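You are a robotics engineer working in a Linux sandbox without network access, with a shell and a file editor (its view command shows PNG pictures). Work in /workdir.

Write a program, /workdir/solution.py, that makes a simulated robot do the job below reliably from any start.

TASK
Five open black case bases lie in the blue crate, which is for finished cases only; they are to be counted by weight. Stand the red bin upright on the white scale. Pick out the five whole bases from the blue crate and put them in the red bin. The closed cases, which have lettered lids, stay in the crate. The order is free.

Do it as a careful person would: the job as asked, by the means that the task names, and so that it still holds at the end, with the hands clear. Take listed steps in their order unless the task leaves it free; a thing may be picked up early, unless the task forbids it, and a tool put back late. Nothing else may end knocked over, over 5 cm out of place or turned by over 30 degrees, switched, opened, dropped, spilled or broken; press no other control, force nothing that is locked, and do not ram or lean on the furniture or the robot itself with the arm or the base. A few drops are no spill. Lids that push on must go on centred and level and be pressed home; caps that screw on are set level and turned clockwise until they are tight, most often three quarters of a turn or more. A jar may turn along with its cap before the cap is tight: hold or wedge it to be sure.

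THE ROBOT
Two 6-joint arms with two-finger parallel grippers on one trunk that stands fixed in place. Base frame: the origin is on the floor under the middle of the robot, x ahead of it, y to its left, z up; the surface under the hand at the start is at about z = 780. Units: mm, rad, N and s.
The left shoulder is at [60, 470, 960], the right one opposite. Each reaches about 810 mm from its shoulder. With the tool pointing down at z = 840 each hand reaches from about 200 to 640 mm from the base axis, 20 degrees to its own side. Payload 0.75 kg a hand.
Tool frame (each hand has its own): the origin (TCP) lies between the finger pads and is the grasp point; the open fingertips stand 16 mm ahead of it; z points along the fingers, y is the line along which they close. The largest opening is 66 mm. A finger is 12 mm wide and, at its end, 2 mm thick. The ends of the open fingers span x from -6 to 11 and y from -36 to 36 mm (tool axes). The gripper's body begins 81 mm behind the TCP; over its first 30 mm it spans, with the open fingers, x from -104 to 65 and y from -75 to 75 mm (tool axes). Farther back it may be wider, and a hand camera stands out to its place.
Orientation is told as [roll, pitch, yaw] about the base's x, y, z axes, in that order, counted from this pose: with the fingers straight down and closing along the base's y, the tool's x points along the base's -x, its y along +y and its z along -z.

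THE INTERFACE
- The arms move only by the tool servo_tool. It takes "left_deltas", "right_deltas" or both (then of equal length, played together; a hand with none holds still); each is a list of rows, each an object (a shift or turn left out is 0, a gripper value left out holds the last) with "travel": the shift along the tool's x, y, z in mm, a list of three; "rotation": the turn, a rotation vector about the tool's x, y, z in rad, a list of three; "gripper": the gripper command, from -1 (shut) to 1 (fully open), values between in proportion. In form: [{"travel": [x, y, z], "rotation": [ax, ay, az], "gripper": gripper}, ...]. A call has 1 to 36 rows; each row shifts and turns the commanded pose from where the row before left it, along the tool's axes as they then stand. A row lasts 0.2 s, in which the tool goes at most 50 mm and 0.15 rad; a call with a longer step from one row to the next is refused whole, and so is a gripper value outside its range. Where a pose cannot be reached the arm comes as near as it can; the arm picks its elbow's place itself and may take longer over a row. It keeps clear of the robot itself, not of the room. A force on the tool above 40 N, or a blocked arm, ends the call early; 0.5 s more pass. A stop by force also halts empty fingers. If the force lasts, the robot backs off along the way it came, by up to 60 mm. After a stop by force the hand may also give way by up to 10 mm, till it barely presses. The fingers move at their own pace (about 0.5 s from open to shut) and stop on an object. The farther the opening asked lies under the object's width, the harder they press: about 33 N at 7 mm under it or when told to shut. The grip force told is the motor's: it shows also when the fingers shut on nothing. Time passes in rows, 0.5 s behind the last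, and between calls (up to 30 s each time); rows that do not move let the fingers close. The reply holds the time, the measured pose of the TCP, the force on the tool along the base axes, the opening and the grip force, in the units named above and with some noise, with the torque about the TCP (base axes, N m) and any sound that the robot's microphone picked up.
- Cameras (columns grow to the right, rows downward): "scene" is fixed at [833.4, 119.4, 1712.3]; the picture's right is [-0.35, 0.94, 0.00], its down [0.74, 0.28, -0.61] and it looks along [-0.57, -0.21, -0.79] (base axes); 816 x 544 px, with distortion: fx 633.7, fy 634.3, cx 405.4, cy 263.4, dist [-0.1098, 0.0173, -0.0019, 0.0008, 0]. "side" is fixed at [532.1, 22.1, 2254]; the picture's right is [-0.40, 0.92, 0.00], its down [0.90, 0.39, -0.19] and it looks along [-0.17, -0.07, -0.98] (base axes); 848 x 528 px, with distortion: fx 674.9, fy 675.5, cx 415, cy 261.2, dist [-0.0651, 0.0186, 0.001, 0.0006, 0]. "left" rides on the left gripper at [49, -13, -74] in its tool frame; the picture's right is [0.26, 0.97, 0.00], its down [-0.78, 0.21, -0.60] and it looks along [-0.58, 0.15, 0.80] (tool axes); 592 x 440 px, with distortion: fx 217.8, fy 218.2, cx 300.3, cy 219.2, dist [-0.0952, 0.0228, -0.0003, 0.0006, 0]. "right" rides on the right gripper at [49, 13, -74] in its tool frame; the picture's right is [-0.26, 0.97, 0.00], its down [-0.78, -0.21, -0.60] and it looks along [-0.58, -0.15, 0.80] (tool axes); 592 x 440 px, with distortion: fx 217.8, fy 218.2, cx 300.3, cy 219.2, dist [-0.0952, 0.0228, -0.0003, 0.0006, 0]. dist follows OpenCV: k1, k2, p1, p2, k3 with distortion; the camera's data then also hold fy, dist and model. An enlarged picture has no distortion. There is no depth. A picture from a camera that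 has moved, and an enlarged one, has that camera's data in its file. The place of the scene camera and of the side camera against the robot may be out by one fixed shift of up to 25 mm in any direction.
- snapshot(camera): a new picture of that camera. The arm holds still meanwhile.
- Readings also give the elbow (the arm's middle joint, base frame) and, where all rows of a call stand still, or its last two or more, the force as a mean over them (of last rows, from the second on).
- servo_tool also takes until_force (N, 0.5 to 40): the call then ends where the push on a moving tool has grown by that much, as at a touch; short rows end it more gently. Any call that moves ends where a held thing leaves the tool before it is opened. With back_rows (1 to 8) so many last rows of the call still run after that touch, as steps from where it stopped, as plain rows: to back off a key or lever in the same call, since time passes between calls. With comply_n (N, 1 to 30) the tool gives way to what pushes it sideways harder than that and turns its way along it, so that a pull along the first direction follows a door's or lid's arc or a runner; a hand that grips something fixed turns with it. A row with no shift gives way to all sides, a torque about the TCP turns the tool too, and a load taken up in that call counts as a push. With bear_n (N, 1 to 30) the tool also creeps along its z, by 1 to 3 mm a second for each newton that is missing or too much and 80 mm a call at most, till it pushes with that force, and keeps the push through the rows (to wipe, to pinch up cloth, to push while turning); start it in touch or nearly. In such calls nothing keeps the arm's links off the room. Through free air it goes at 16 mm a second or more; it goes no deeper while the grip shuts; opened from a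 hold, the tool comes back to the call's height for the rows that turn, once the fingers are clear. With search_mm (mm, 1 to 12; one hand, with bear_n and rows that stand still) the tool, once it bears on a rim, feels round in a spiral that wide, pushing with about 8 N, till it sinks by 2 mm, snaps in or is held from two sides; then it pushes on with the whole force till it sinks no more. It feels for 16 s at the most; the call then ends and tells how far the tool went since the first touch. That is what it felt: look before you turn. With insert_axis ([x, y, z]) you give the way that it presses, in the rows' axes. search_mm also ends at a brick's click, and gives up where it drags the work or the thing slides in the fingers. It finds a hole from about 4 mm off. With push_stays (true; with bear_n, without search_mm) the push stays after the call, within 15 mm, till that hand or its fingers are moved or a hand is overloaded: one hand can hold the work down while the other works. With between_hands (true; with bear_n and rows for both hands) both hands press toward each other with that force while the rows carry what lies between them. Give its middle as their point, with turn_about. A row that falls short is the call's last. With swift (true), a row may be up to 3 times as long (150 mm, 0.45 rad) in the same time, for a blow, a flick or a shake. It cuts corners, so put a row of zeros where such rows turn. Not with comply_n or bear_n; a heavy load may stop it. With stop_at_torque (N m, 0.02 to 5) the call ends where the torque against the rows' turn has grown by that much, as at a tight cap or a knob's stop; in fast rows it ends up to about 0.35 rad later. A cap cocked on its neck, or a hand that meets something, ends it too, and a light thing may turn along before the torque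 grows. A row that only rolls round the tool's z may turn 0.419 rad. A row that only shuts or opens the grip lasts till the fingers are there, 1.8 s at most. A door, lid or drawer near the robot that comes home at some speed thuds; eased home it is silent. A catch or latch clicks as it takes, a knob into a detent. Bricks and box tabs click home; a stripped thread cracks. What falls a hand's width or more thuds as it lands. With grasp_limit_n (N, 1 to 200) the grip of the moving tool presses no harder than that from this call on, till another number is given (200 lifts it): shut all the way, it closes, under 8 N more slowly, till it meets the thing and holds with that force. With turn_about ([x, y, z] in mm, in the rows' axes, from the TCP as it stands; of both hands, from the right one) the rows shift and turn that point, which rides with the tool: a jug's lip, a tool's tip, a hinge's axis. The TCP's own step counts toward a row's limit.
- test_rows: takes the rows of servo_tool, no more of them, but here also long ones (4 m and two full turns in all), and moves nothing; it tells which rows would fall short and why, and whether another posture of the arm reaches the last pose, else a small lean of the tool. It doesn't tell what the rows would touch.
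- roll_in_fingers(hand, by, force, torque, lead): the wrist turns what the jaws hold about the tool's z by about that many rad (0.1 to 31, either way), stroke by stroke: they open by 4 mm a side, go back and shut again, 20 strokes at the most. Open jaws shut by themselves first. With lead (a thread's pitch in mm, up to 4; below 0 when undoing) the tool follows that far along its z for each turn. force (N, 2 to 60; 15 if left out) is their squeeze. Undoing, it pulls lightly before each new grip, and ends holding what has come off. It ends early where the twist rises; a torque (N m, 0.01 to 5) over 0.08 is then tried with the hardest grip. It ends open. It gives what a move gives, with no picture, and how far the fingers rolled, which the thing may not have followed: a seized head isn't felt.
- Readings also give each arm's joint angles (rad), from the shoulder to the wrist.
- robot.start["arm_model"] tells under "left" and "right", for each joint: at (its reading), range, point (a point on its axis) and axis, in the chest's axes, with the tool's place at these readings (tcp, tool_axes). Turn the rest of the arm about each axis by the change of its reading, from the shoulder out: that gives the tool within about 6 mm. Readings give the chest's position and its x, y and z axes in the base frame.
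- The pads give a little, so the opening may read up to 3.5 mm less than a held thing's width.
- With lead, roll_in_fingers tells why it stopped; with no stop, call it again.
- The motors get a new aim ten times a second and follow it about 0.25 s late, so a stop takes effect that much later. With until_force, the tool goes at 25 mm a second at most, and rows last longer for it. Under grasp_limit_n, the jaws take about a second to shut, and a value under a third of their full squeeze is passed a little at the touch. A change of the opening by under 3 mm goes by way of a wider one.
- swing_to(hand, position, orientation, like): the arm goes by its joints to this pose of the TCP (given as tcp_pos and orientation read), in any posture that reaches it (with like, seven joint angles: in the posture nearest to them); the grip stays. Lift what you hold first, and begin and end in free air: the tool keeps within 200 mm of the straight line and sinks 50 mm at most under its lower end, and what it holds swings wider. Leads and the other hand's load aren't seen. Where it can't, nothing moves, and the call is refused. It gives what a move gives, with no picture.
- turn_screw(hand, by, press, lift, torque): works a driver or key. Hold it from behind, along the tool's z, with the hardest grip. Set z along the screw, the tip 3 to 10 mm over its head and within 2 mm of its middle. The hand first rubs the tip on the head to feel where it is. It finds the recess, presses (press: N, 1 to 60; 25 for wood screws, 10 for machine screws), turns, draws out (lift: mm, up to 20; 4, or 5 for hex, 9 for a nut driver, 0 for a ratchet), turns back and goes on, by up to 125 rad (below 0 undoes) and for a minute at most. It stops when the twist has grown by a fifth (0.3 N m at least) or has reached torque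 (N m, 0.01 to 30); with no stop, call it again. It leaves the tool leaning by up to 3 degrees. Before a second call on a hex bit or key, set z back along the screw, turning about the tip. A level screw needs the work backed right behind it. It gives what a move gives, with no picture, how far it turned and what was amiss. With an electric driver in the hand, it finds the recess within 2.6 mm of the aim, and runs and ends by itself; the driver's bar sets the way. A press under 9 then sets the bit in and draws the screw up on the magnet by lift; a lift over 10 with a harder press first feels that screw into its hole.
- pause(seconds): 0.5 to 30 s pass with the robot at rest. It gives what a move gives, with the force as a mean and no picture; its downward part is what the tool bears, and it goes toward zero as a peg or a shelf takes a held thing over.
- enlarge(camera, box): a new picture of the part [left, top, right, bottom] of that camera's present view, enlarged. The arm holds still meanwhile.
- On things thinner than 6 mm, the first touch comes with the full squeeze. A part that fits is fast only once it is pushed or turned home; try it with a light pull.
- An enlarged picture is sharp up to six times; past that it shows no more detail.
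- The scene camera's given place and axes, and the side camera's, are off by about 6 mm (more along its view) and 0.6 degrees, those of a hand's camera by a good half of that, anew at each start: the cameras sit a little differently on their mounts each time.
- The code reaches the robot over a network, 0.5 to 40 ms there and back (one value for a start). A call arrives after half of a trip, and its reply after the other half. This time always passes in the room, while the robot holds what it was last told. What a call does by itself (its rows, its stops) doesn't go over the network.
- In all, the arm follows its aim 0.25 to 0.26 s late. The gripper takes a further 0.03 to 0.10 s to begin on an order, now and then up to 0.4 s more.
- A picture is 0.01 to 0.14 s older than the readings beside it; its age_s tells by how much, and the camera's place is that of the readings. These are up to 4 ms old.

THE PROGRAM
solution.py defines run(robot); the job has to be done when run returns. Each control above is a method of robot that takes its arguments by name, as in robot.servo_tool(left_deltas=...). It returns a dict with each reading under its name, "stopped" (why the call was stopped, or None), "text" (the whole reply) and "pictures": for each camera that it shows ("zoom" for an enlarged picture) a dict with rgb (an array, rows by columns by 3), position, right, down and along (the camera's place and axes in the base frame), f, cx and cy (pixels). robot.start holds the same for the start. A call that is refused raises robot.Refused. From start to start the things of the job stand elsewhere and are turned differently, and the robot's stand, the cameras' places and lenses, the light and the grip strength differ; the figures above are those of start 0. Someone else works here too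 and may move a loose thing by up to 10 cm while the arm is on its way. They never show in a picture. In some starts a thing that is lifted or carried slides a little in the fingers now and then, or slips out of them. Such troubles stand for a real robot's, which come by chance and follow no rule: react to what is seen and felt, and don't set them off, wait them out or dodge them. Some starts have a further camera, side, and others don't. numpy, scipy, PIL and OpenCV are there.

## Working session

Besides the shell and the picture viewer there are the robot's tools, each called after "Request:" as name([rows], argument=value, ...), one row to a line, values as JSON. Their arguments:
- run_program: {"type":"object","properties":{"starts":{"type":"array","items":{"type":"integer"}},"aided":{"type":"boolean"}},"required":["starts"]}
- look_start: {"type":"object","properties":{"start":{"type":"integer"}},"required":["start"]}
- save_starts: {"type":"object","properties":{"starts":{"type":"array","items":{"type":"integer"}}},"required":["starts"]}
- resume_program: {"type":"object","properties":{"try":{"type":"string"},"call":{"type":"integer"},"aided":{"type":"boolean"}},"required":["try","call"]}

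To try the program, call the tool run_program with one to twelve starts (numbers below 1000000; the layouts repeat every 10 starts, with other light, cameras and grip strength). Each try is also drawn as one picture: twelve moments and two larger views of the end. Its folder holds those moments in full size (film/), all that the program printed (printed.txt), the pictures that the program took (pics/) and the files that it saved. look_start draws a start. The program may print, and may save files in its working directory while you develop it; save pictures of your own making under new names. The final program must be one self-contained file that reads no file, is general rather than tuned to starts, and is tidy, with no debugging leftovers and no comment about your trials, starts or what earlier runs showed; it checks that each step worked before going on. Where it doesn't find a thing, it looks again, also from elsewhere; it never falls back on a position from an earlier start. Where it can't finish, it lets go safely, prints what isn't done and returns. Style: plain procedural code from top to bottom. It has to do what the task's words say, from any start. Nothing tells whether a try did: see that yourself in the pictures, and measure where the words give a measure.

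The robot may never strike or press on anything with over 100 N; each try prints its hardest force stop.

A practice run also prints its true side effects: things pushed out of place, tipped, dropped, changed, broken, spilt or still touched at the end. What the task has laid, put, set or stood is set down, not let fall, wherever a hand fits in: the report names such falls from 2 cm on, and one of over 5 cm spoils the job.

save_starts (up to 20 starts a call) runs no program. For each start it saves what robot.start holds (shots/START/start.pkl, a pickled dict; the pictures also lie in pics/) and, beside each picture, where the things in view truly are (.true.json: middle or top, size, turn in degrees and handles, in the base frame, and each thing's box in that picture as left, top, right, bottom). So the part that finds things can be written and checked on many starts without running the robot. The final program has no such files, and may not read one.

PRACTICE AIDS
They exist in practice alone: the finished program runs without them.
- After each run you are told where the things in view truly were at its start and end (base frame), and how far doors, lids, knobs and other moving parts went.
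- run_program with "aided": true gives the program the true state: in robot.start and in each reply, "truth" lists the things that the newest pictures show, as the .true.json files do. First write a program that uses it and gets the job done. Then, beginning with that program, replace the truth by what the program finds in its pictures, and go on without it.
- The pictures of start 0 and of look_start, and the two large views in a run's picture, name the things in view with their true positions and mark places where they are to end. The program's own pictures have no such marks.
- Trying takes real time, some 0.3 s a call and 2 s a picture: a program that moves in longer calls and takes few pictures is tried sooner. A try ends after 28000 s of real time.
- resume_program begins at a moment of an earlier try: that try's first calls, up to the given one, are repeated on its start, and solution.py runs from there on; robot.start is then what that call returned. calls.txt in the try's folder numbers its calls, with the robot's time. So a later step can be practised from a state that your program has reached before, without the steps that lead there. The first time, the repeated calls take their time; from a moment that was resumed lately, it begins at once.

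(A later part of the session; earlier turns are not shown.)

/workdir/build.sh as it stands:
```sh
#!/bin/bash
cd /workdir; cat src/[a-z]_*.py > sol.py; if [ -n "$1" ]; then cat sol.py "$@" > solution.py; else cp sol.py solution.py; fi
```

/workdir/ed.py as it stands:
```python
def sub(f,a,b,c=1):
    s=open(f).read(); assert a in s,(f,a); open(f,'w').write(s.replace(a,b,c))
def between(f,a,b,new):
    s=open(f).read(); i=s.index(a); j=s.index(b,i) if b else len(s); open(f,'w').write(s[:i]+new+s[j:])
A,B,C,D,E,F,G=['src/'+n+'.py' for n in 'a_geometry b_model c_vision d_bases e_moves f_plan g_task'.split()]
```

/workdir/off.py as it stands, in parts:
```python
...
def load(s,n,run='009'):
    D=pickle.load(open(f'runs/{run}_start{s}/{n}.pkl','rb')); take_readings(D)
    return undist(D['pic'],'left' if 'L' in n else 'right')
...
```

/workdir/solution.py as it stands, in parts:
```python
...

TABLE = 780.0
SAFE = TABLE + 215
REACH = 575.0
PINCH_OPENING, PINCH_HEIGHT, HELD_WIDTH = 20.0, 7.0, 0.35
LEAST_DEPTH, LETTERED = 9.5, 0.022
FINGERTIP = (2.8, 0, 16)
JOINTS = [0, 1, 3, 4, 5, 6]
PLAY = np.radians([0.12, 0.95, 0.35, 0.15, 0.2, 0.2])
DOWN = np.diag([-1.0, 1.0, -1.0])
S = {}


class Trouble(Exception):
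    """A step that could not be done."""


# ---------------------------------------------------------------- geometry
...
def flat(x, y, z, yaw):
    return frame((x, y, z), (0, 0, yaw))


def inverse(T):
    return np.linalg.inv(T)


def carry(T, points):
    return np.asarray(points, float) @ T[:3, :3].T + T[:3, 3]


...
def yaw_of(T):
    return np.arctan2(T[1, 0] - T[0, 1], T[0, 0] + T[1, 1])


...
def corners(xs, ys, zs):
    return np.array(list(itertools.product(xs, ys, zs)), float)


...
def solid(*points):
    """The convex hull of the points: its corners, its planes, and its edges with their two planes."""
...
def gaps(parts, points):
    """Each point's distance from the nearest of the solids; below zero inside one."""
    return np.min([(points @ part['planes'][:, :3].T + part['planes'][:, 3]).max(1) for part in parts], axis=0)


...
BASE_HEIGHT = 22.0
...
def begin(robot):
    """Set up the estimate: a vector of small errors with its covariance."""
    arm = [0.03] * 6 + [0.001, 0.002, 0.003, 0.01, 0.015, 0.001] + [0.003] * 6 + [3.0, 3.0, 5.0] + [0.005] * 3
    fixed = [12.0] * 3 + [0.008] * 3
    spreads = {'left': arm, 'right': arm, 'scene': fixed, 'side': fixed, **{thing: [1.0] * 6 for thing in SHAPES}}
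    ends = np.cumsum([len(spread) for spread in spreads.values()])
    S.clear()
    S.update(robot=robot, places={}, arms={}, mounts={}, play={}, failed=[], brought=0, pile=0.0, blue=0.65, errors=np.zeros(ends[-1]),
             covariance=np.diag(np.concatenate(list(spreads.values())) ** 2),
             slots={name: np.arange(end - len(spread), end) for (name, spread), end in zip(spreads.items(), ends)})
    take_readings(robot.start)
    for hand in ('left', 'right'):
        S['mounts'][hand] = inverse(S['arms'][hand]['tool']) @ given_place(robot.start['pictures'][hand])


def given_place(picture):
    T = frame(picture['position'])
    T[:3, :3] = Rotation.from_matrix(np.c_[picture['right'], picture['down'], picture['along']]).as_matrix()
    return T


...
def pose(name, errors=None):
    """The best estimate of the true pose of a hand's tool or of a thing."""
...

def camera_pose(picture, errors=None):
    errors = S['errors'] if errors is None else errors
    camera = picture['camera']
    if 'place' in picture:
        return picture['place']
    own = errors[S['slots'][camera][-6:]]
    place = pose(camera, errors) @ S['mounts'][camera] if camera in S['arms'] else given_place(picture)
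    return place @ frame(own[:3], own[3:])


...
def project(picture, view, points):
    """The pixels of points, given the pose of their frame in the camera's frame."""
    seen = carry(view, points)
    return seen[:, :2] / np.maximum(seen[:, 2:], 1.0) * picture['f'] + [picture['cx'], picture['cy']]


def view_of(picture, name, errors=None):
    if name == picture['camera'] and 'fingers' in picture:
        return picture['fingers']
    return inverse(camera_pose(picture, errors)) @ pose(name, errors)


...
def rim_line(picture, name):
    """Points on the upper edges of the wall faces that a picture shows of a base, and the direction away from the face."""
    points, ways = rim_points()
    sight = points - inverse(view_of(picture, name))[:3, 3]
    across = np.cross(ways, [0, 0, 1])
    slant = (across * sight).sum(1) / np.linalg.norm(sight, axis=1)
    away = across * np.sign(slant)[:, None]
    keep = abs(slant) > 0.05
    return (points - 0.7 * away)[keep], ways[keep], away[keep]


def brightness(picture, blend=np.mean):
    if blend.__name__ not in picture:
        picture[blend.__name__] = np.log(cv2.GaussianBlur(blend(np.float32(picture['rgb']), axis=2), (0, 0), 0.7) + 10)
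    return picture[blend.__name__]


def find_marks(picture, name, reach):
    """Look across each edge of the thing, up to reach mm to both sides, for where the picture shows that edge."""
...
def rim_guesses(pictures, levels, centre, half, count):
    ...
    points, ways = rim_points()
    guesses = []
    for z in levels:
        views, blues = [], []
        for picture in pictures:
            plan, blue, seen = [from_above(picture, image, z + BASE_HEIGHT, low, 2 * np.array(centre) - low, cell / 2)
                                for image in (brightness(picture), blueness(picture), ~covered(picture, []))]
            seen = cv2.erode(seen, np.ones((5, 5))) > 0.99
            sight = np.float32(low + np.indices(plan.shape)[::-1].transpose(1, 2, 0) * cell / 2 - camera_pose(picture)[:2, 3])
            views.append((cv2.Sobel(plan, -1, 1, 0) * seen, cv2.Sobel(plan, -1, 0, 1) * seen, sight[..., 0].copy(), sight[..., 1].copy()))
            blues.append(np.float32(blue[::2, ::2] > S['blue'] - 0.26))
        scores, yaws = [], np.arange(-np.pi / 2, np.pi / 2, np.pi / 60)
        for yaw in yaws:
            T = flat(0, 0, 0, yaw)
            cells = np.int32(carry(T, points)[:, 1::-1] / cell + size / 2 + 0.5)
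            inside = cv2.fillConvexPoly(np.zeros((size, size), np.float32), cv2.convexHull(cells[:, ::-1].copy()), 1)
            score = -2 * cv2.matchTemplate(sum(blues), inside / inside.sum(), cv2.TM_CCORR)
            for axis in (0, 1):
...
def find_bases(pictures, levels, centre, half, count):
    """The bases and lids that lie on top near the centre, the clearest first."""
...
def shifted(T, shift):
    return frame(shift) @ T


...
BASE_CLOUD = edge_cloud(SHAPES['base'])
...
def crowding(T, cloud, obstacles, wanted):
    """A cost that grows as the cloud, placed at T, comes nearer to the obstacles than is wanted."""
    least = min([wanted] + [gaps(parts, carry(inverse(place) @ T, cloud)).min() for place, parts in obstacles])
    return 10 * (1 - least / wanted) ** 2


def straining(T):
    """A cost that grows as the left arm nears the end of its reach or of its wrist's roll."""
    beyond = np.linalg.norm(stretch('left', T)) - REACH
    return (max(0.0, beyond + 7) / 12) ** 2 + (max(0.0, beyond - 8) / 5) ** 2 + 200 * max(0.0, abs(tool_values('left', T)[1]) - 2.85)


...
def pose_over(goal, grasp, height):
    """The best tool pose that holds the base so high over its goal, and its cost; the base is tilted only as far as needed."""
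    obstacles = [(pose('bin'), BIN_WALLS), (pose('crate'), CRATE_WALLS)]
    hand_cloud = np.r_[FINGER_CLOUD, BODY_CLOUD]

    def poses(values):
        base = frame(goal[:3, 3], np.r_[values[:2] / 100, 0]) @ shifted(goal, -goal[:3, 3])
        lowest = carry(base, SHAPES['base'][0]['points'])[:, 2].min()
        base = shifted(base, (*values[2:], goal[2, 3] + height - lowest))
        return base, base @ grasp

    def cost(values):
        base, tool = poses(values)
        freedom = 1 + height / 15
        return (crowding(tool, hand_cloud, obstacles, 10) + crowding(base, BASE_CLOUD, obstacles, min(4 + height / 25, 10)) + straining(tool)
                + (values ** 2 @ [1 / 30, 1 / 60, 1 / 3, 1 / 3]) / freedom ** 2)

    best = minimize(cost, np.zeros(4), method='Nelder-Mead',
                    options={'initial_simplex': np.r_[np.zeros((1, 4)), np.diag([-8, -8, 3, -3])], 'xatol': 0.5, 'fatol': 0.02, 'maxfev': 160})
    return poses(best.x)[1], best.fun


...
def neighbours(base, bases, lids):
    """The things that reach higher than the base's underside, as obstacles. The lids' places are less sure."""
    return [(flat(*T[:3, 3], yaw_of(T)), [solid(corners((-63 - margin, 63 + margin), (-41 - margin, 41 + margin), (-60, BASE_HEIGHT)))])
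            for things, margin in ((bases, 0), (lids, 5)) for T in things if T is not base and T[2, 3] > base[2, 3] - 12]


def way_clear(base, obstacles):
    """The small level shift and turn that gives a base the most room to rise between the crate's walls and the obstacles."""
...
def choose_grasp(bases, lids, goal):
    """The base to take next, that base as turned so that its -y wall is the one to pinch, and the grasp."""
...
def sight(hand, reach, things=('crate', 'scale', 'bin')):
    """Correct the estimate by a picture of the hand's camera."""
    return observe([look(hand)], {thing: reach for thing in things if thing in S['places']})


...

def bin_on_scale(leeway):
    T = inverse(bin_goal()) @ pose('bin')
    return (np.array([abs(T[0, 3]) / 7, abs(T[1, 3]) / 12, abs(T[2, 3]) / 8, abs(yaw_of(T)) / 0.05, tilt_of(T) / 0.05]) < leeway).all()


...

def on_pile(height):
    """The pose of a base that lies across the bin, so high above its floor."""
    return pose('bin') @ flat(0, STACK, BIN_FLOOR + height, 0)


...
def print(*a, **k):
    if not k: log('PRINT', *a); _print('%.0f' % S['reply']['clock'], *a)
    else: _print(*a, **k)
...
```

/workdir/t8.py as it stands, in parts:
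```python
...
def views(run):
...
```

View /workdir/v/a.png

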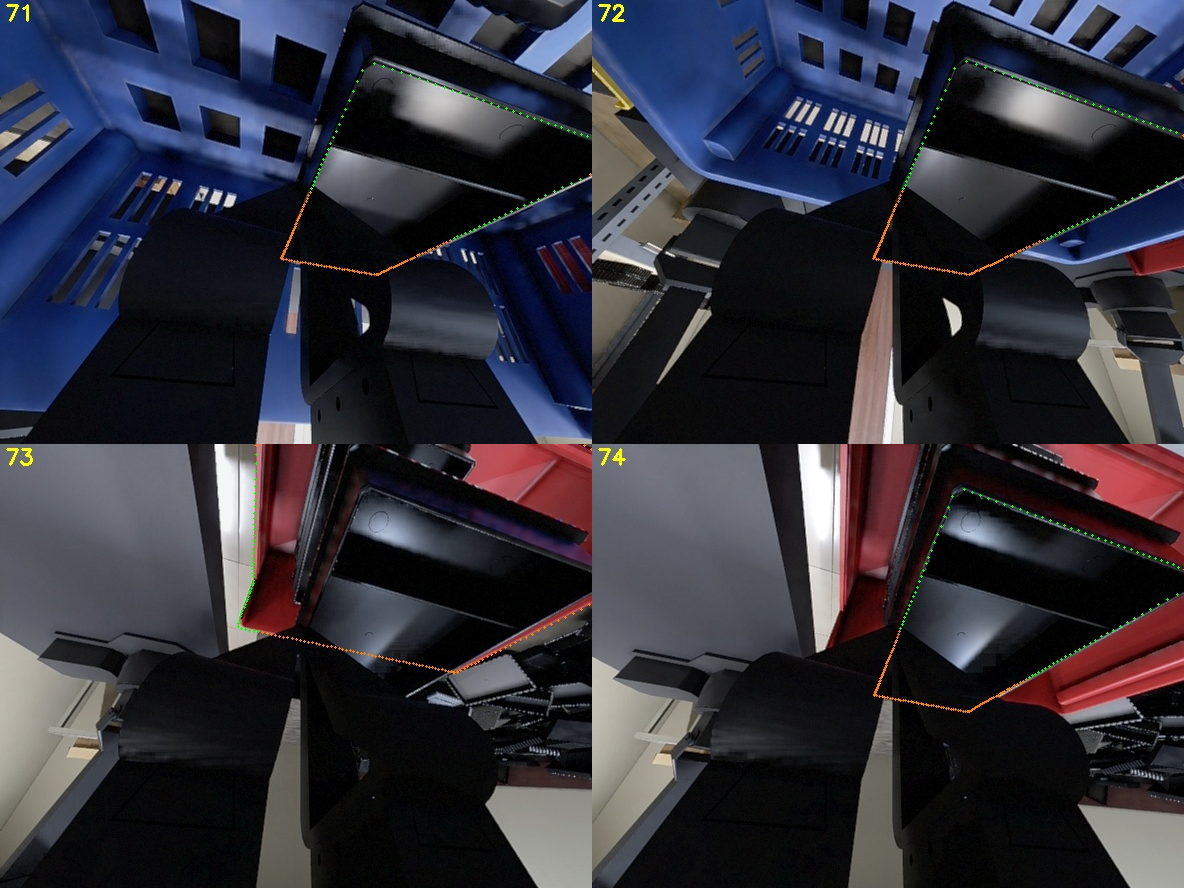

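```bash
cd /workdir && python3 - <<'E'
from ed import *
between(A,'TABLE = 780.0','class Trouble','''TABLE = 780.0
SAFE = TABLE + 215          # a height of the TCP that is above all things
REACH = 575.0               # from the shoulder to the wrist
PINCH_OPENING = 20.0        # of the fingers as they go down astride a base's wall
PINCH_HEIGHT = 7.0          # of the fingertips above the base's underside
LEAST_DEPTH = 9.5           # of the fingertips below the rim, for a hold to be trusted
HELD_WIDTH = 0.35           # shut fingers that read more hold something
LETTERED = 0.022            # a top with more fine pattern is a lid
FINGERTIP = (2.8, 0, 16)    # in the tool frame
JOINTS = [0, 1, 3, 4, 5, 6]  # the six readings of the seven that are real joints
PLAY = np.radians([0.12, 0.95, 0.35, 0.15, 0.2, 0.2])
DOWN = np.diag([-1.0, 1.0, -1.0])
S = {}                      # all that is known of the robot and the things; see begin()


''')
sub(B,"""    S.update(robot=robot, places={}, arms={}, mounts={}, play={}, failed=[], brought=0, pile=0.0, blue=0.65, errors=np.zeros(ends[-1]),
             covariance=np.diag(np.concatenate(list(spreads.values())) ** 2),
""","""    S.update(robot=robot, places={}, arms={}, mounts={}, play={}, failed=[], brought=0, pile=0.0, blue=0.65,
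             errors=np.zeros(ends[-1]), covariance=np.diag(np.concatenate(list(spreads.values())) ** 2),
""") if 'S.update(robot=robot' in open(B).read() else sub(A,"""    S.update(robot=robot, places={}, arms={}, mounts={}, play={}, failed=[], brought=0, pile=0.0, blue=0.65, errors=np.zeros(ends[-1]),
             covariance=np.diag(np.concatenate(list(spreads.values())) ** 2),
""","""    S.update(robot=robot, places={}, arms={}, mounts={}, play={}, failed=[], brought=0, pile=0.0, blue=0.65,
             errors=np.zeros(ends[-1]), covariance=np.diag(np.concatenate(list(spreads.values())) ** 2),
""")
sub(B,'''    """Set up the estimate: a vector of small errors with its covariance."""''','''    """Set up the estimate: a vector of small errors with its covariance, and a slot in it for each arm, camera and thing.

    An arm's slot holds six joint offsets, six sags, six local errors and the pose of its camera; the others hold a pose."""''')
sub(B,"def given_place(picture):\n",'def given_place(picture):\n    """The pose of a camera as its picture tells it."""\n')
sub(B,"def camera_pose(picture, errors=None):\n",'def camera_pose(picture, errors=None):\n    """The best estimate of the true pose of the camera that took a picture."""\n')
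sub(B,"def view_of(picture, name, errors=None):\n",'def view_of(picture, name, errors=None):\n    """The pose of a thing or a tool in the frame of a picture\'s camera."""\n')
sub(C,"def brightness(picture, blend=np.mean):\n",'def brightness(picture, blend=np.mean):\n    """The picture\'s brightness on a log scale, with the colours blended as given."""\n')
sub(G,"def on_pile(height):","def on_pile(height):")
sub(G,"def bin_on_scale(leeway):\n",'def bin_on_scale(leeway):\n    """Whether the bin stands upright in its place on the scale, within so many times the usual tolerance."""\n')
E
./build.sh && python3 -c "import solution" ; python3 -m pyflakes solution.py 2>&1 | head; python3 - <<'E'
import re,ast,collections
s=open('/workdir/solution.py').read()
t=ast.parse(s)
names=[n.name for n in t.body if isinstance(n,(ast.FunctionDef,ast.ClassDef))]+[x.id for n in t.body if isinstance(n,ast.Assign) for tt in n.targets for x in ast.walk(tt) if isinstance(x,ast.Name)]
use=collections.Counter(x.id for x in ast.walk(t) if isinstance(x,ast.Name) and isinstance(x.ctx,ast.Load))
print('unused',[n for n in names if not use[n]])
print('dups',[n for n,c in collections.Counter(names).items() if c>1])
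for f in t.body:
    if isinstance(f,ast.FunctionDef):
        st={x.id for x in ast.walk(f) if isinstance(x,ast.Name) and isinstance(x.ctx,ast.Store)}|{a.arg for a in f.args.args}
        ld={x.id for x in ast.walk(f) if isinstance(x,ast.Name) and isinstance(x.ctx,ast.Load)}
        if st-ld-{'_'}: print(f.name,st-ld)
print(len(s.split('\n')),[ (i+1,len(l)) for i,l in enumerate(s.split('\n')) if len(l)>135])
print(re.findall(r'truth|pickle|open\(|imwrite|start \d|run \d',s))
E
```

```text
python3.13: No module named pyflakes
unused ['run']
dups []
1273 [(296, 139), (438, 150), (449, 138), (556, 138), (796, 141), (800, 143), (812, 136), (837, 138)]
[]
```

```bash
cd /workdir && for n in 296 438 449 556 796 800 812 837; do sed -n "${n},$((n+1))p" solution.py; echo; done; awk 'length>125' solution.py | wc -l
```

```text
        return np.concatenate([((project(mark['picture'], view_of(mark['picture'], mark['name'], errors), mark['points']) - mark['pixels'])
                                * mark['normals']).sum(1) for mark in marks])

    return {'picture': picture, 'name': name, 'points': points[good], 'pixels': (pixels + offsets[:, None] * normals)[good], 'normals': normals[good],
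            'noise': noise[good], 'close': (good & (abs(offsets) < np.maximum(1.5, 1.5 * per_mm))).sum(), 'count': len(points),

        marks = [find_marks(picture, name, max(reach * shrink, min(reach, 2))) for name, reach in reaches.items() for picture in pictures]
        if sum(len(mark['points']) for mark in marks) > 10:

            views.append((cv2.Sobel(plan, -1, 1, 0) * seen, cv2.Sobel(plan, -1, 0, 1) * seen, sight[..., 0].copy(), sight[..., 1].copy()))
            blues.append(np.float32(blue[::2, ::2] > S['blue'] - 0.26))

        return (crowding(tool, hand_cloud, obstacles, 10) + crowding(base, BASE_CLOUD, obstacles, min(4 + height / 25, 10)) + straining(tool)
                + (values ** 2 @ [1 / 30, 1 / 60, 1 / 3, 1 / 3]) / freedom ** 2)

                    options={'initial_simplex': np.r_[np.zeros((1, 4)), np.diag([-8, -8, 3, -3])], 'xatol': 0.5, 'fatol': 0.02, 'maxfev': 160})
    return poses(best.x)[1], best.fun

    return [(flat(*T[:3, 3], yaw_of(T)), [solid(corners((-63 - margin, 63 + margin), (-41 - margin, 41 + margin), (-60, BASE_HEIGHT)))])
            for things, margin in ((bases, 0), (lids, 5)) for T in things if T is not base and T[2, 3] > base[2, 3] - 12]

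            buried = any(other[2, 3] > T[2, 3] + 12 and gaps(parts, carry(inverse(other) @ shifted(T, (0, 0, 24)), BASE_CLOUD)).min() < -4
                         for other, parts in others)

26
```

```bash
cd /workdir && python3 - <<'E'
from ed import *
import glob
def anysub(a,b):
    fs=[f for f in sorted(glob.glob('src/*.py')) if a in open(f).read()]; assert len(fs)==1,(a,fs); sub(fs[0],a,b)
anysub("""        return np.concatenate([((project(mark['picture'], view_of(mark['picture'], mark['name'], errors), mark['points']) - mark['pixels'])
                                * mark['normals']).sum(1) for mark in marks])
""","""        expected = [project(mark['picture'], view_of(mark['picture'], mark['name'], errors), mark['points']) for mark in marks]
        return np.concatenate([((pixels - mark['pixels']) * mark['normals']).sum(1) for pixels, mark in zip(expected, marks)])
""")
anysub("""    return {'picture': picture, 'name': name, 'points': points[good], 'pixels': (pixels + offsets[:, None] * normals)[good], 'normals': normals[good],
            'noise': noise[good], 'close': (good & (abs(offsets) < np.maximum(1.5, 1.5 * per_mm))).sum(), 'count': len(points),
            'radius': np.median(radius) if len(radius) else 3}
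""","""    return {'picture': picture, 'name': name, 'points': points[good], 'pixels': (pixels + offsets[:, None] * normals)[good],
            'normals': normals[good], 'noise': noise[good], 'radius': np.median(radius) if len(radius) else 3,
            'close': (good & (abs(offsets) < np.maximum(1.5, 1.5 * per_mm))).sum(), 'count': len(points)}
""")
anysub("""        marks = [find_marks(picture, name, max(reach * shrink, min(reach, 2))) for name, reach in reaches.items() for picture in pictures]
""","""        marks = [find_marks(picture, name, max(reach * shrink, min(reach, 2)))
                 for name, reach in reaches.items() for picture in pictures]
""")
anysub("""            views.append((cv2.Sobel(plan, -1, 1, 0) * seen, cv2.Sobel(plan, -1, 0, 1) * seen, sight[..., 0].copy(), sight[..., 1].copy()))
""","""            views.append((cv2.Sobel(plan, -1, 1, 0) * seen, cv2.Sobel(plan, -1, 0, 1) * seen, *cv2.split(sight)))
""")
anysub("""        return (crowding(tool, hand_cloud, obstacles, 10) + crowding(base, BASE_CLOUD, obstacles, min(4 + height / 25, 10)) + straining(tool)
                + (values""","""        return (crowding(tool, hand_cloud, obstacles, 10) + crowding(base, BASE_CLOUD, obstacles, min(4 + height / 25, 10))
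                + straining(tool) + (values""")
anysub("""    best = minimize(cost, np.zeros(4), method='Nelder-Mead',
                    options={'initial_simplex': np.r_[np.zeros((1, 4)), np.diag([-8, -8, 3, -3])], 'xatol': 0.5, 'fatol': 0.02, 'maxfev': 160})
""","""    simplex = np.r_[np.zeros((1, 4)), np.diag([-8, -8, 3, -3])]
    best = minimize(cost, simplex[0], method='Nelder-Mead',
                    options={'initial_simplex': simplex, 'xatol': 0.5, 'fatol': 0.02, 'maxfev': 160})
""")
anysub("""    return [(flat(*T[:3, 3], yaw_of(T)), [solid(corners((-63 - margin, 63 + margin), (-41 - margin, 41 + margin), (-60, BASE_HEIGHT)))])
            for things, margin in ((bases, 0), (lids, 5)) for T in things if T is not base and T[2, 3] > base[2, 3] - 12]
""","""    obstacles = []
    for things, margin in ((bases, 0), (lids, 5)):
        block = [solid(corners((-63 - margin, 63 + margin), (-41 - margin, 41 + margin), (-60, BASE_HEIGHT)))]
        obstacles += [(flat(*T[:3, 3], yaw_of(T)), block) for T in things if T is not base and T[2, 3] > base[2, 3] - 12]
    return obstacles
""")
anysub("""            buried = any(other[2, 3] > T[2, 3] + 12 and gaps(parts, carry(inverse(other) @ shifted(T, (0, 0, 24)), BASE_CLOUD)).min() < -4
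                         for other, parts in others)
""","""            buried = any(gaps(parts, carry(inverse(other) @ shifted(T, (0, 0, 24)), BASE_CLOUD)).min() < -4
                         for other, parts in others if other[2, 3] > T[2, 3] + 12)
""")
anysub("""            sight = np.float32(low + np.indices(plan.shape)[::-1].transpose(1, 2, 0) * cell / 2 - camera_pose(picture)[:2, 3])
            views.append((cv2.Sobel(plan, -1, 1, 0) * seen, cv2.Sobel(plan, -1, 0, 1) * seen, *cv2.split(sight)))""","""            rays = np.float32(low + np.indices(plan.shape)[::-1].transpose(1, 2, 0) * cell / 2 - camera_pose(picture)[:2, 3])
            views.append((cv2.Sobel(plan, -1, 1, 0) * seen, cv2.Sobel(plan, -1, 0, 1) * seen, *cv2.split(rays)))""")
anysub("""    sight = points - inverse(view_of(picture, name))[:3, 3]
    across = np.cross(ways, [0, 0, 1])
    slant = (across * sight).sum(1) / np.linalg.norm(sight, axis=1)""","""    rays = points - inverse(view_of(picture, name))[:3, 3]
    across = np.cross(ways, [0, 0, 1])
    slant = (across * rays).sum(1) / np.linalg.norm(rays, axis=1)""")
anysub("""JOINTS = [0, 1, 3, 4, 5, 6]  # the six readings of the seven that are real joints
""","""JOINTS = [0, 1, 3, 4, 5, 6]
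""")
E
./build.sh && python3 - <<'E'
import sys,time; sys.path.insert(0,'/workdir')
import numpy as np, pickle
from solution import *
p,st,tr=pickle.load(open('/workdir/runs/018_start28/p084.pkl','rb')); S.update(st)
print(p['camera']); f=find_bases([p],793+np.array([-6,0,6]),np.array([338,308]),(15,15),5); print([(x['pose'][:3,3].round(1),round(x['score'],2)) for x in f])
b=f[0]['pose']; lid=pose('crate')@flat(59.3,120.8,33.1,0); t=time.time(); base,T,g=choose_grasp([b],[lid],on_pile(88)); print(T[:3,3],len(neighbours(b,[b],[lid])),way_clear(T,neighbours(b,[b],[lid]))[:2,3],time.time()-t)
E
md5sum solution.py; tail -30 solution.py
```

```text
left
[(array([338. , 308.3, 792.5]), np.float64(1.0))]
[337.97462411 308.27040346 792.4778968 ] 1 [-4. -2.] 3.842397451400757
5c9c5f56031be590540eb52dd383f2e2  solution.py
            print('Looking again, since', trouble)
            upset = True
    return max(round(S['pile'] / BASE_HEIGHT), S['brought'])


def run(robot):
    begin(robot)
    missing = 'the bin does not stand on the scale, and no base is in it'
    try:
        park('left')
        park('right')
        for thing in ('crate', 'scale', 'bin'):
            find(thing)
        survey_scale()
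        place_bin(1)
        count = fill_bin()
        missing = 'the bin is not seen to stand on the scale at the end'
        let_go_of_base()
        park('left')
        place_bin(2.5)
        missing = None if count >= 5 else f'only {count} of the five bases are known to be in the bin'
    except (Trouble, robot.Refused) as trouble:
        print('Giving up, since', trouble)
        for hand, let_go in (('left', let_go_of_base), ('right', let_go_of_bin)):
            try:
                let_go()
                park(hand)
            except (Trouble, robot.Refused) as trouble:
                print(f'The {hand} hand is not clear, since', trouble)
    print(f'Not done: {missing}.' if missing else 'Done: the bin stands on the scale with the five bases in it.')
```

Request:
run_program(starts=[100,101,102,103,104,105,106,107,108,109], aided=false)

```text
start 100: the program ran to its end; ended at 601 s after 338 calls; force stops 0; side effects: none; picture: runs/020_start100/film.png
truly, at the start (base frame, mm): parts bin middle [359.0, -397.0, 842.0], turned -23.0 degrees; scale pan top [320.0, -92.0, 798.0], turned 0.0 degrees; case base middle [425.0, 90.0, 803.0], turned 0.0 degrees; case base middle [290.0, 209.0, 803.0], turned 0.0 degrees; case base middle [295.0, 90.0, 803.0], turned 0.0 degrees; case base middle [426.0, 211.0, 828.0], turned 3.0 degrees; case base middle [292.0, 308.0, 804.0], turned 3.0 degrees; finished case crate middle [360.0, 200.0, 865.0], turned -90.0 degrees; scale middle [320.0, -110.0, 789.0], turned 0.0 degrees; ribbed case lid middle [416.0, 221.0, 806.0], turned 2.0 degrees; ribbed case lid middle [416.0, 314.0, 831.0], turned 1.0 degrees; card case middle [416.0, 221.0, 803.0], turned 2.0 degrees; card case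 middle [416.0, 314.0, 829.0], turned 1.0 degrees; scale tare button middle [375.0, -196.0, 799.0], slid to -0.0 (shut 0.0, open 2.0); ribbed case lid middle [417.0, 315.0, 806.0], turned -1.0 degrees; card case middle [416.0, 315.0, 804.0], turned -1.0 degrees
truly, at the end (base frame, mm): parts bin middle [316.0, -88.0, 860.0], turned -89.0 degrees; scale pan top [320.0, -92.0, 798.0], turned 0.0 degrees; case base middle [277.0, -87.0, 813.0], turned 89.0 degrees; case base middle [280.0, -90.0, 881.0], turned -89.0 degrees; case base middle [280.0, -87.0, 903.0], turned 90.0 degrees; case base middle [277.0, -90.0, 836.0], turned 90.0 degrees; case base middle [279.0, -94.0, 858.0], turned -90.0 degrees; finished case crate middle [360.0, 200.0, 865.0], turned -90.0 degrees; ribbed case lid middle [416.0, 314.0, 832.0], turned 2.0 degrees; card case middle [416.0, 314.0, 829.0], turned 2.0 degrees; ribbed case lid middle [416.0, 314.0, 807.0], turned 0.0 degrees; card case middle [416.0, 315.0, 803.0], turned -1.0 degrees; ribbed case lid middle [417.0, 221.0, 806.0], turned 2.0 degrees; scale tare button middle [375.0, -196.0, 799.0], slid to -0.0 (shut 0.0, open 2.0); parts bin middle [330.0, 550.0, 842.0], turned -87.0 degrees; card case middle [417.0, 221.0, 803.0], turned 2.0 degrees
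truly, parts that move: scale tare button slides from 0 (shut) to 2 (open) mm: -0 at the start, -0 to -0 on the way, -0 at the end
Done: the bin stands on the scale with the five bases in it.

start 101: the program ran to its end; ended at 583 s after 337 calls; force stops 0; side effects: none; picture: runs/020_start101/film.png
truly, at the start (base frame, mm): parts bin middle [334.0, -365.0, 842.0], turned 92.0 degrees; scale pan top [370.0, -42.0, 798.0], turned 0.0 degrees; case base middle [475.0, 140.0, 803.0], turned 0.0 degrees; case base middle [340.0, 259.0, 803.0], turned 0.0 degrees; case base middle [345.0, 140.0, 803.0], turned 0.0 degrees; case base middle [477.0, 261.0, 828.0], turned 3.0 degrees; case base middle [342.0, 358.0, 804.0], turned 3.0 degrees; scale middle [370.0, -60.0, 789.0], turned 0.0 degrees; scale tare button middle [425.0, -146.0, 799.0], slid to -0.0 (shut 0.0, open 2.0); finished case crate middle [410.0, 250.0, 865.0], turned -90.0 degrees; ribbed case lid middle [466.0, 271.0, 806.0], turned 2.0 degrees; card case middle [466.0, 271.0, 803.0], turned 2.0 degrees; ribbed case lid middle [466.0, 364.0, 831.0], turned 1.0 degrees; card case middle [466.0, 364.0, 829.0], turned 1.0 degrees; ribbed case lid middle [467.0, 365.0, 806.0], turned -1.0 degrees
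truly, at the end (base frame, mm): parts bin middle [369.0, -34.0, 860.0], turned -90.0 degrees; scale pan top [370.0, -42.0, 798.0], turned 0.0 degrees; case base middle [331.0, -33.0, 813.0], turned 89.0 degrees; case base middle [334.0, -33.0, 858.0], turned -90.0 degrees; case base middle [333.0, -32.0, 903.0], turned 90.0 degrees; case base middle [331.0, -33.0, 836.0], turned 90.0 degrees; case base middle [332.0, -33.0, 881.0], turned -90.0 degrees; finished case crate middle [409.0, 250.0, 865.0], turned -90.0 degrees; ribbed case lid middle [466.0, 363.0, 832.0], turned 2.0 degrees; card case middle [466.0, 363.0, 829.0], turned 2.0 degrees; ribbed case lid middle [466.0, 364.0, 807.0], turned 0.0 degrees; ribbed case lid middle [467.0, 271.0, 806.0], turned 2.0 degrees; card case middle [466.0, 364.0, 803.0], turned -1.0 degrees; card case middle [467.0, 271.0, 803.0], turned 2.0 degrees; scale tare button middle [425.0, -146.0, 799.0], slid to -0.0 (shut 0.0, open 2.0); parts bin middle [380.0, 600.0, 842.0], turned -87.0 degrees
truly, parts that move: scale tare button slides from 0 (shut) to 2 (open) mm: -0 at the start, -0 to -0 on the way, -0 at the end
Done: the bin stands on the scale with the five bases in it.

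start 102: the program ran to its end; ended at 584 s after 332 calls; force stops 0; side effects: none; picture: runs/020_start102/film.png
truly, at the start (base frame, mm): parts bin middle [352.0, -304.0, 842.0], turned -79.0 degrees; scale pan top [370.0, -42.0, 798.0], turned 0.0 degrees; case base middle [475.0, 140.0, 803.0], turned 0.0 degrees; case base middle [340.0, 259.0, 803.0], turned 0.0 degrees; case base middle [345.0, 140.0, 803.0], turned 0.0 degrees; case base middle [476.0, 261.0, 828.0], turned 3.0 degrees; case base middle [342.0, 358.0, 804.0], turned 3.0 degrees; finished case crate middle [410.0, 250.0, 865.0], turned -90.0 degrees; scale middle [370.0, -60.0, 789.0], turned 0.0 degrees; ribbed case lid middle [466.0, 271.0, 806.0], turned 2.0 degrees; ribbed case lid middle [466.0, 364.0, 831.0], turned 1.0 degrees; card case middle [466.0, 364.0, 829.0], turned 1.0 degrees; card case middle [466.0, 271.0, 803.0], turned 2.0 degrees; scale tare button middle [425.0, -146.0, 799.0], slid to -0.0 (shut 0.0, open 2.0); ribbed case lid middle [467.0, 365.0, 806.0], turned -1.0 degrees; card case middle [466.0, 365.0, 804.0], turned -1.0 degrees
truly, at the end (base frame, mm): parts bin middle [366.0, -36.0, 860.0], turned -89.0 degrees; scale pan top [370.0, -42.0, 798.0], turned 0.0 degrees; case base middle [330.0, -37.0, 813.0], turned 89.0 degrees; case base middle [329.0, -39.0, 836.0], turned -89.0 degrees; case base middle [326.0, -34.0, 903.0], turned 91.0 degrees; case base middle [334.0, -35.0, 881.0], turned 88.0 degrees; case base middle [329.0, -37.0, 858.0], turned -89.0 degrees; finished case crate middle [410.0, 250.0, 865.0], turned -90.0 degrees; ribbed case lid middle [467.0, 363.0, 832.0], turned 1.0 degrees; card case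 middle [467.0, 363.0, 829.0], turned 1.0 degrees; ribbed case lid middle [466.0, 364.0, 807.0], turned -1.0 degrees; ribbed case lid middle [467.0, 271.0, 806.0], turned 2.0 degrees; card case middle [466.0, 364.0, 803.0], turned -1.0 degrees; card case middle [467.0, 271.0, 803.0], turned 2.0 degrees; scale tare button middle [425.0, -146.0, 799.0], slid to -0.0 (shut 0.0, open 2.0); parts bin middle [380.0, 600.0, 842.0], turned -87.0 degrees
truly, parts that move: scale tare button slides from 0 (shut) to 2 (open) mm: -0 at the start, -0 to -0 on the way, -0 at the end
Done: the bin stands on the scale with the five bases in it.

start 103: the program ran to its end; ended at 708 s after 382 calls; force stops 0; side effects: none; picture: runs/020_start103/film.png
truly, at the start (base frame, mm): parts bin middle [372.0, -381.0, 842.0], turned -1.0 degrees; scale pan top [420.0, -92.0, 798.0], turned 0.0 degrees; case base middle [525.0, 90.0, 803.0], turned 0.0 degrees; case base middle [390.0, 209.0, 803.0], turned 0.0 degrees; case base middle [395.0, 90.0, 803.0], turned 0.0 degrees; case base middle [526.0, 211.0, 828.0], turned 3.0 degrees; case base middle [392.0, 308.0, 804.0], turned 3.0 degrees; finished case crate middle [460.0, 200.0, 865.0], turned -90.0 degrees; scale middle [420.0, -110.0, 789.0], turned 0.0 degrees; scale tare button middle [475.0, -196.0, 799.0], slid to -0.0 (shut 0.0, open 2.0); ribbed case lid middle [516.0, 221.0, 806.0], turned 2.0 degrees; ribbed case lid middle [516.0, 314.0, 831.0], turned 1.0 degrees; card case middle [516.0, 314.0, 829.0], turned 1.0 degrees; ribbed case lid middle [517.0, 315.0, 806.0], turned -1.0 degrees; card case middle [516.0, 315.0, 804.0], turned -1.0 degrees
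truly, at the end (base frame, mm): parts bin middle [397.0, -85.0, 860.0], turned -89.0 degrees; scale pan top [420.0, -92.0, 798.0], turned 0.0 degrees; case base middle [359.0, -85.0, 903.0], turned 91.0 degrees; case base middle [360.0, -91.0, 836.0], turned -90.0 degrees; case base middle [359.0, -87.0, 881.0], turned 90.0 degrees; case base middle [361.0, -89.0, 813.0], turned -90.0 degrees; case base middle [362.0, -87.0, 858.0], turned -89.0 degrees; finished case crate middle [460.0, 200.0, 865.0], turned -90.0 degrees; ribbed case lid middle [517.0, 313.0, 832.0], turned 2.0 degrees; card case middle [517.0, 313.0, 829.0], turned 2.0 degrees; ribbed case lid middle [517.0, 314.0, 807.0], turned -1.0 degrees; parts bin middle [430.0, 550.0, 842.0], turned -87.0 degrees; scale tare button middle [475.0, -196.0, 799.0], slid to -0.0 (shut 0.0, open 2.0); card case middle [517.0, 314.0, 803.0], turned -1.0 degrees; ribbed case lid middle [517.0, 221.0, 806.0], turned 2.0 degrees; scale middle [420.0, -110.0, 789.0], turned 0.0 degrees
truly, parts that move: scale tare button slides from 0 (shut) to 2 (open) mm: -0 at the start, -0 to -0 on the way, -0 at the end
Looking again, since the base has been moved
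Done: the bin stands on the scale with the five bases in it.

start 104: the program ran to its end; ended at 621 s after 332 calls; force stops 0; side effects: none; picture: runs/020_start104/film.png
truly, at the start (base frame, mm): parts bin middle [361.0, -402.0, 842.0], turned 12.0 degrees; scale pan top [370.0, -92.0, 798.0], turned 0.0 degrees; case base middle [475.0, 90.0, 803.0], turned 0.0 degrees; case base middle [340.0, 209.0, 803.0], turned 0.0 degrees; case base middle [345.0, 90.0, 803.0], turned 0.0 degrees; case base middle [476.0, 211.0, 828.0], turned 3.0 degrees; case base middle [342.0, 308.0, 804.0], turned 3.0 degrees; scale middle [370.0, -110.0, 789.0], turned 0.0 degrees; finished case crate middle [410.0, 200.0, 865.0], turned -90.0 degrees; scale tare button middle [425.0, -196.0, 799.0], slid to -0.0 (shut 0.0, open 2.0); ribbed case lid middle [466.0, 221.0, 806.0], turned 2.0 degrees; card case middle [466.0, 221.0, 803.0], turned 2.0 degrees; ribbed case lid middle [466.0, 314.0, 831.0], turned 1.0 degrees; card case middle [466.0, 314.0, 829.0], turned 1.0 degrees; ribbed case lid middle [467.0, 315.0, 806.0], turned -1.0 degrees; card case middle [466.0, 315.0, 804.0], turned -1.0 degrees
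truly, at the end (base frame, mm): parts bin middle [351.0, -88.0, 860.0], turned -89.0 degrees; scale pan top [370.0, -92.0, 798.0], turned 0.0 degrees; case base middle [316.0, -88.0, 813.0], turned 90.0 degrees; case base middle [317.0, -86.0, 858.0], turned -88.0 degrees; case base middle [316.0, -89.0, 881.0], turned 92.0 degrees; case base middle [316.0, -87.0, 836.0], turned 90.0 degrees; case base middle [316.0, -88.0, 903.0], turned 92.0 degrees; finished case crate middle [410.0, 200.0, 865.0], turned -90.0 degrees; ribbed case lid middle [466.0, 314.0, 832.0], turned 2.0 degrees; card case middle [466.0, 314.0, 829.0], turned 2.0 degrees; ribbed case lid middle [466.0, 315.0, 807.0], turned -1.0 degrees; scale tare button middle [425.0, -196.0, 799.0], slid to -0.0 (shut 0.0, open 2.0); card case middle [466.0, 315.0, 803.0], turned -1.0 degrees; parts bin middle [380.0, 550.0, 842.0], turned -87.0 degrees; ribbed case lid middle [466.0, 221.0, 806.0], turned 2.0 degrees; card case middle [466.0, 221.0, 803.0], turned 2.0 degrees
truly, parts that move: scale tare button slides from 0 (shut) to 2 (open) mm: -0 at the start, -0 to -0 on the way, -0 at the end
Done: the bin stands on the scale with the five bases in it.

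start 105: the program ran to its end; ended at 592 s after 336 calls; force stops 0; side effects: none; picture: runs/020_start105/film.png
truly, at the start (base frame, mm): parts bin middle [375.0, -409.0, 842.0], turned 82.0 degrees; scale pan top [370.0, -42.0, 798.0], turned 0.0 degrees; case base middle [475.0, 140.0, 803.0], turned 0.0 degrees; case base middle [340.0, 259.0, 803.0], turned 0.0 degrees; case base middle [345.0, 140.0, 803.0], turned 0.0 degrees; case base middle [477.0, 261.0, 828.0], turned 3.0 degrees; case base middle [342.0, 358.0, 804.0], turned 3.0 degrees; finished case crate middle [410.0, 250.0, 865.0], turned -90.0 degrees; scale middle [370.0, -60.0, 789.0], turned 0.0 degrees; scale tare button middle [425.0, -146.0, 799.0], slid to -0.0 (shut 0.0, open 2.0); ribbed case lid middle [466.0, 271.0, 806.0], turned 2.0 degrees; card case middle [466.0, 271.0, 803.0], turned 2.0 degrees; ribbed case lid middle [466.0, 364.0, 831.0], turned 1.0 degrees; card case middle [466.0, 364.0, 829.0], turned 1.0 degrees; ribbed case lid middle [467.0, 365.0, 806.0], turned -1.0 degrees; card case middle [467.0, 365.0, 804.0], turned -1.0 degrees
truly, at the end (base frame, mm): parts bin middle [372.0, -41.0, 860.0], turned -88.0 degrees; scale pan top [370.0, -42.0, 798.0], turned 0.0 degrees; case base middle [337.0, -43.0, 813.0], turned 91.0 degrees; case base middle [339.0, -42.0, 858.0], turned -88.0 degrees; case base middle [339.0, -43.0, 903.0], turned 92.0 degrees; case base middle [339.0, -43.0, 836.0], turned 91.0 degrees; case base middle [337.0, -43.0, 881.0], turned -88.0 degrees; finished case crate middle [410.0, 250.0, 865.0], turned -90.0 degrees; ribbed case lid middle [466.0, 364.0, 832.0], turned 1.0 degrees; card case middle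 [466.0, 364.0, 829.0], turned 1.0 degrees; ribbed case lid middle [466.0, 365.0, 807.0], turned -1.0 degrees; ribbed case lid middle [467.0, 271.0, 806.0], turned 2.0 degrees; card case middle [466.0, 365.0, 803.0], turned -1.0 degrees; card case middle [467.0, 271.0, 803.0], turned 2.0 degrees; scale tare button middle [425.0, -146.0, 799.0], slid to -0.0 (shut 0.0, open 2.0); parts bin middle [380.0, 600.0, 842.0], turned -87.0 degrees
truly, parts that move: scale tare button slides from 0 (shut) to 2 (open) mm: -0 at the start, -0 to -0 on the way, -0 at the end
Done: the bin stands on the scale with the five bases in it.

start 106: the program ran to its end; ended at 635 s after 347 calls; force stops 0; side effects: none; picture: runs/020_start106/film.png
truly, at the start (base frame, mm): parts bin middle [390.0, -344.0, 842.0], turned -85.0 degrees; scale pan top [370.0, -92.0, 798.0], turned 0.0 degrees; case base middle [475.0, 90.0, 803.0], turned 0.0 degrees; case base middle [340.0, 209.0, 803.0], turned 0.0 degrees; case base middle [345.0, 90.0, 803.0], turned 0.0 degrees; case base middle [476.0, 211.0, 828.0], turned 3.0 degrees; case base middle [342.0, 308.0, 804.0], turned 3.0 degrees; finished case crate middle [410.0, 200.0, 865.0], turned -90.0 degrees; scale middle [370.0, -110.0, 789.0], turned 0.0 degrees; scale tare button middle [425.0, -196.0, 799.0], slid to -0.0 (shut 0.0, open 2.0); ribbed case lid middle [466.0, 221.0, 806.0], turned 2.0 degrees; card case middle [466.0, 221.0, 803.0], turned 2.0 degrees; ribbed case lid middle [466.0, 314.0, 831.0], turned 1.0 degrees; card case middle [466.0, 314.0, 829.0], turned 1.0 degrees; ribbed case lid middle [467.0, 315.0, 806.0], turned -1.0 degrees; card case middle [467.0, 315.0, 804.0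], turned -1.0 degrees
truly, at the end (base frame, mm): parts bin middle [350.0, -86.0, 860.0], turned -89.0 degrees; scale pan top [370.0, -92.0, 798.0], turned 0.0 degrees; case base middle [314.0, -82.0, 813.0], turned 90.0 degrees; case base middle [315.0, -87.0, 858.0], turned -88.0 degrees; case base middle [314.0, -87.0, 881.0], turned 91.0 degrees; case base middle [314.0, -85.0, 836.0], turned 90.0 degrees; case base middle [315.0, -88.0, 903.0], turned 91.0 degrees; finished case crate middle [409.0, 200.0, 865.0], turned -90.0 degrees; ribbed case lid middle [465.0, 315.0, 832.0], turned 1.0 degrees; card case middle [465.0, 315.0, 829.0], turned 1.0 degrees; ribbed case lid middle [465.0, 316.0, 807.0], turned -2.0 degrees; scale tare button middle [425.0, -196.0, 799.0], slid to -0.0 (shut 0.0, open 2.0); card case middle [466.0, 316.0, 803.0], turned -2.0 degrees; parts bin middle [380.0, 550.0, 842.0], turned -87.0 degrees; ribbed case lid middle [466.0, 221.0, 806.0], turned 2.0 degrees; card case middle [466.0, 221.0, 803.0], turned 2.0 degrees
truly, parts that move: scale tare button slides from 0 (shut) to 2 (open) mm: -0 at the start, -0 to -0 on the way, -0 at the end
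Done: the bin stands on the scale with the five bases in it.

start 107: the program ran to its end; ended at 619 s after 339 calls; force stops 0; side effects: none; picture: runs/020_start107/film.png
truly, at the start (base frame, mm): parts bin middle [352.0, -382.0, 842.0], turned 133.0 degrees; scale pan top [370.0, -92.0, 798.0], turned 0.0 degrees; case base middle [475.0, 90.0, 803.0], turned 0.0 degrees; case base middle [340.0, 209.0, 803.0], turned 0.0 degrees; case base middle [345.0, 90.0, 803.0], turned 0.0 degrees; case base middle [476.0, 211.0, 828.0], turned 3.0 degrees; case base middle [342.0, 308.0, 804.0], turned 3.0 degrees; finished case crate middle [410.0, 200.0, 865.0], turned -90.0 degrees; scale middle [370.0, -110.0, 789.0], turned 0.0 degrees; scale tare button middle [425.0, -196.0, 799.0], slid to -0.0 (shut 0.0, open 2.0); ribbed case lid middle [466.0, 221.0, 806.0], turned 2.0 degrees; card case middle [466.0, 221.0, 803.0], turned 2.0 degrees; ribbed case lid middle [466.0, 314.0, 831.0], turned 1.0 degrees; card case middle [466.0, 314.0, 829.0], turned 1.0 degrees; ribbed case lid middle [467.0, 315.0, 806.0], turned -1.0 degrees; card case middle [467.0, 315.0, 804.0], turned -1.0 degrees
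truly, at the end (base frame, mm): parts bin middle [356.0, -87.0, 860.0], turned -88.0 degrees; scale pan top [370.0, -92.0, 798.0], turned 0.0 degrees; case base middle [319.0, -90.0, 813.0], turned 90.0 degrees; case base middle [319.0, -85.0, 903.0], turned 92.0 degrees; case base middle [320.0, -87.0, 881.0], turned 91.0 degrees; case base middle [320.0, -89.0, 836.0], turned 90.0 degrees; case base middle [320.0, -95.0, 858.0], turned -89.0 degrees; finished case crate middle [410.0, 200.0, 865.0], turned -90.0 degrees; ribbed case lid middle [466.0, 314.0, 832.0], turned 2.0 degrees; card case middle [466.0, 314.0, 829.0], turned 2.0 degrees; ribbed case lid middle [466.0, 315.0, 807.0], turned -1.0 degrees; scale tare button middle [425.0, -196.0, 799.0], slid to -0.0 (shut 0.0, open 2.0); card case middle [466.0, 315.0, 803.0], turned -1.0 degrees; parts bin middle [380.0, 550.0, 842.0], turned -87.0 degrees; ribbed case lid middle [466.0, 221.0, 806.0], turned 2.0 degrees; card case middle [466.0, 221.0, 803.0], turned 2.0 degrees
truly, parts that move: scale tare button slides from 0 (shut) to 2 (open) mm: -0 at the start, -0 to -0 on the way, -0 at the end
Done: the bin stands on the scale with the five bases in it.

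start 108: the program ran to its end; ended at 718 s after 384 calls; force stops 0; side effects: none; picture: runs/020_start108/film.png
truly, at the start (base frame, mm): parts bin middle [361.0, -410.0, 842.0], turned 91.0 degrees; scale pan top [370.0, -92.0, 798.0], turned 0.0 degrees; case base middle [475.0, 90.0, 803.0], turned 0.0 degrees; case base middle [340.0, 209.0, 803.0], turned 0.0 degrees; case base middle [345.0, 90.0, 803.0], turned 0.0 degrees; case base middle [476.0, 211.0, 828.0], turned 3.0 degrees; case base middle [342.0, 308.0, 804.0], turned 3.0 degrees; scale middle [370.0, -110.0, 789.0], turned 0.0 degrees; scale tare button middle [425.0, -196.0, 799.0], slid to -0.0 (shut 0.0, open 2.0); finished case crate middle [410.0, 200.0, 865.0], turned -90.0 degrees; ribbed case lid middle [466.0, 221.0, 806.0], turned 2.0 degrees; ribbed case lid middle [466.0, 314.0, 831.0], turned 1.0 degrees; card case middle [466.0, 221.0, 803.0], turned 2.0 degrees; card case middle [466.0, 314.0, 829.0], turned 1.0 degrees; ribbed case lid middle [467.0, 315.0, 806.0], turned -1.0 degrees; card case middle [466.0, 315.0, 804.0], turned -1.0 degrees
truly, at the end (base frame, mm): parts bin middle [351.0, -89.0, 860.0], turned -90.0 degrees; scale pan top [370.0, -92.0, 798.0], turned 0.0 degrees; case base middle [317.0, -93.0, 813.0], turned 90.0 degrees; case base middle [316.0, -90.0, 858.0], turned -89.0 degrees; case base middle [317.0, -91.0, 903.0], turned 90.0 degrees; case base middle [316.0, -91.0, 836.0], turned 89.0 degrees; case base middle [316.0, -90.0, 881.0], turned -89.0 degrees; finished case crate middle [410.0, 200.0, 865.0], turned -90.0 degrees; ribbed case lid middle [467.0, 314.0, 832.0], turned 2.0 degrees; card case middle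 [467.0, 314.0, 829.0], turned 2.0 degrees; ribbed case lid middle [467.0, 315.0, 807.0], turned 0.0 degrees; card case middle [466.0, 315.0, 803.0], turned -1.0 degrees; parts bin middle [380.0, 550.0, 842.0], turned -87.0 degrees; scale tare button middle [425.0, -196.0, 799.0], slid to -0.0 (shut 0.0, open 2.0); ribbed case lid middle [468.0, 221.0, 806.0], turned 2.0 degrees; card case middle [468.0, 221.0, 803.0], turned 2.0 degrees
truly, parts that move: scale tare button slides from 0 (shut) to 2 (open) mm: -0 at the start, -0 to -0 on the way, -0 at the end
Looking again, since the base has been moved
Done: the bin stands on the scale with the five bases in it.

start 109: the program ran to its end; ended at 575 s after 332 calls; force stops 0; side effects: none; picture: runs/020_start109/film.png
truly, at the start (base frame, mm): parts bin middle [322.0, -327.0, 842.0], turned 13.0 degrees; scale pan top [370.0, -42.0, 798.0], turned 0.0 degrees; case base middle [475.0, 140.0, 803.0], turned 0.0 degrees; case base middle [340.0, 259.0, 803.0], turned 0.0 degrees; case base middle [345.0, 140.0, 803.0], turned 0.0 degrees; case base middle [476.0, 261.0, 828.0], turned 3.0 degrees; case base middle [342.0, 358.0, 804.0], turned 3.0 degrees; finished case crate middle [410.0, 250.0, 865.0], turned -90.0 degrees; ribbed case lid middle [466.0, 271.0, 806.0], turned 2.0 degrees; scale middle [370.0, -60.0, 789.0], turned 0.0 degrees; card case middle [466.0, 271.0, 803.0], turned 2.0 degrees; ribbed case lid middle [466.0, 364.0, 831.0], turned 1.0 degrees; card case middle [466.0, 364.0, 829.0], turned 1.0 degrees; scale tare button middle [425.0, -146.0, 799.0], slid to -0.0 (shut 0.0, open 2.0); ribbed case lid middle [467.0, 365.0, 806.0], turned -1.0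 degrees; card case middle [466.0, 365.0, 804.0], turned -1.0 degrees
truly, at the end (base frame, mm): parts bin middle [373.0, -37.0, 860.0], turned -91.0 degrees; scale pan top [370.0, -42.0, 798.0], turned 0.0 degrees; case base middle [339.0, -31.0, 813.0], turned 88.0 degrees; case base middle [339.0, -38.0, 858.0], turned -90.0 degrees; case base middle [340.0, -35.0, 903.0], turned 88.0 degrees; case base middle [336.0, -36.0, 836.0], turned 89.0 degrees; case base middle [339.0, -36.0, 881.0], turned -90.0 degrees; finished case crate middle [410.0, 250.0, 865.0], turned -90.0 degrees; ribbed case lid middle [466.0, 363.0, 832.0], turned 2.0 degrees; card case middle [466.0, 363.0, 829.0], turned 2.0 degrees; ribbed case lid middle [466.0, 364.0, 807.0], turned 0.0 degrees; ribbed case lid middle [468.0, 271.0, 806.0], turned 1.0 degrees; card case middle [466.0, 364.0, 803.0], turned 0.0 degrees; card case middle [468.0, 271.0, 803.0], turned 1.0 degrees; scale tare button middle [425.0, -146.0, 799.0], slid to -0.0 (shut 0.0, open 2.0); parts bin middle [380.0, 600.0, 842.0], turned -87.0 degrees
truly, parts that move: scale tare button slides from 0 (shut) to 2 (open) mm: -0 at the start, -0 to -0 on the way, -0 at the end
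Done: the bin stands on the scale with the five bases in it.
```

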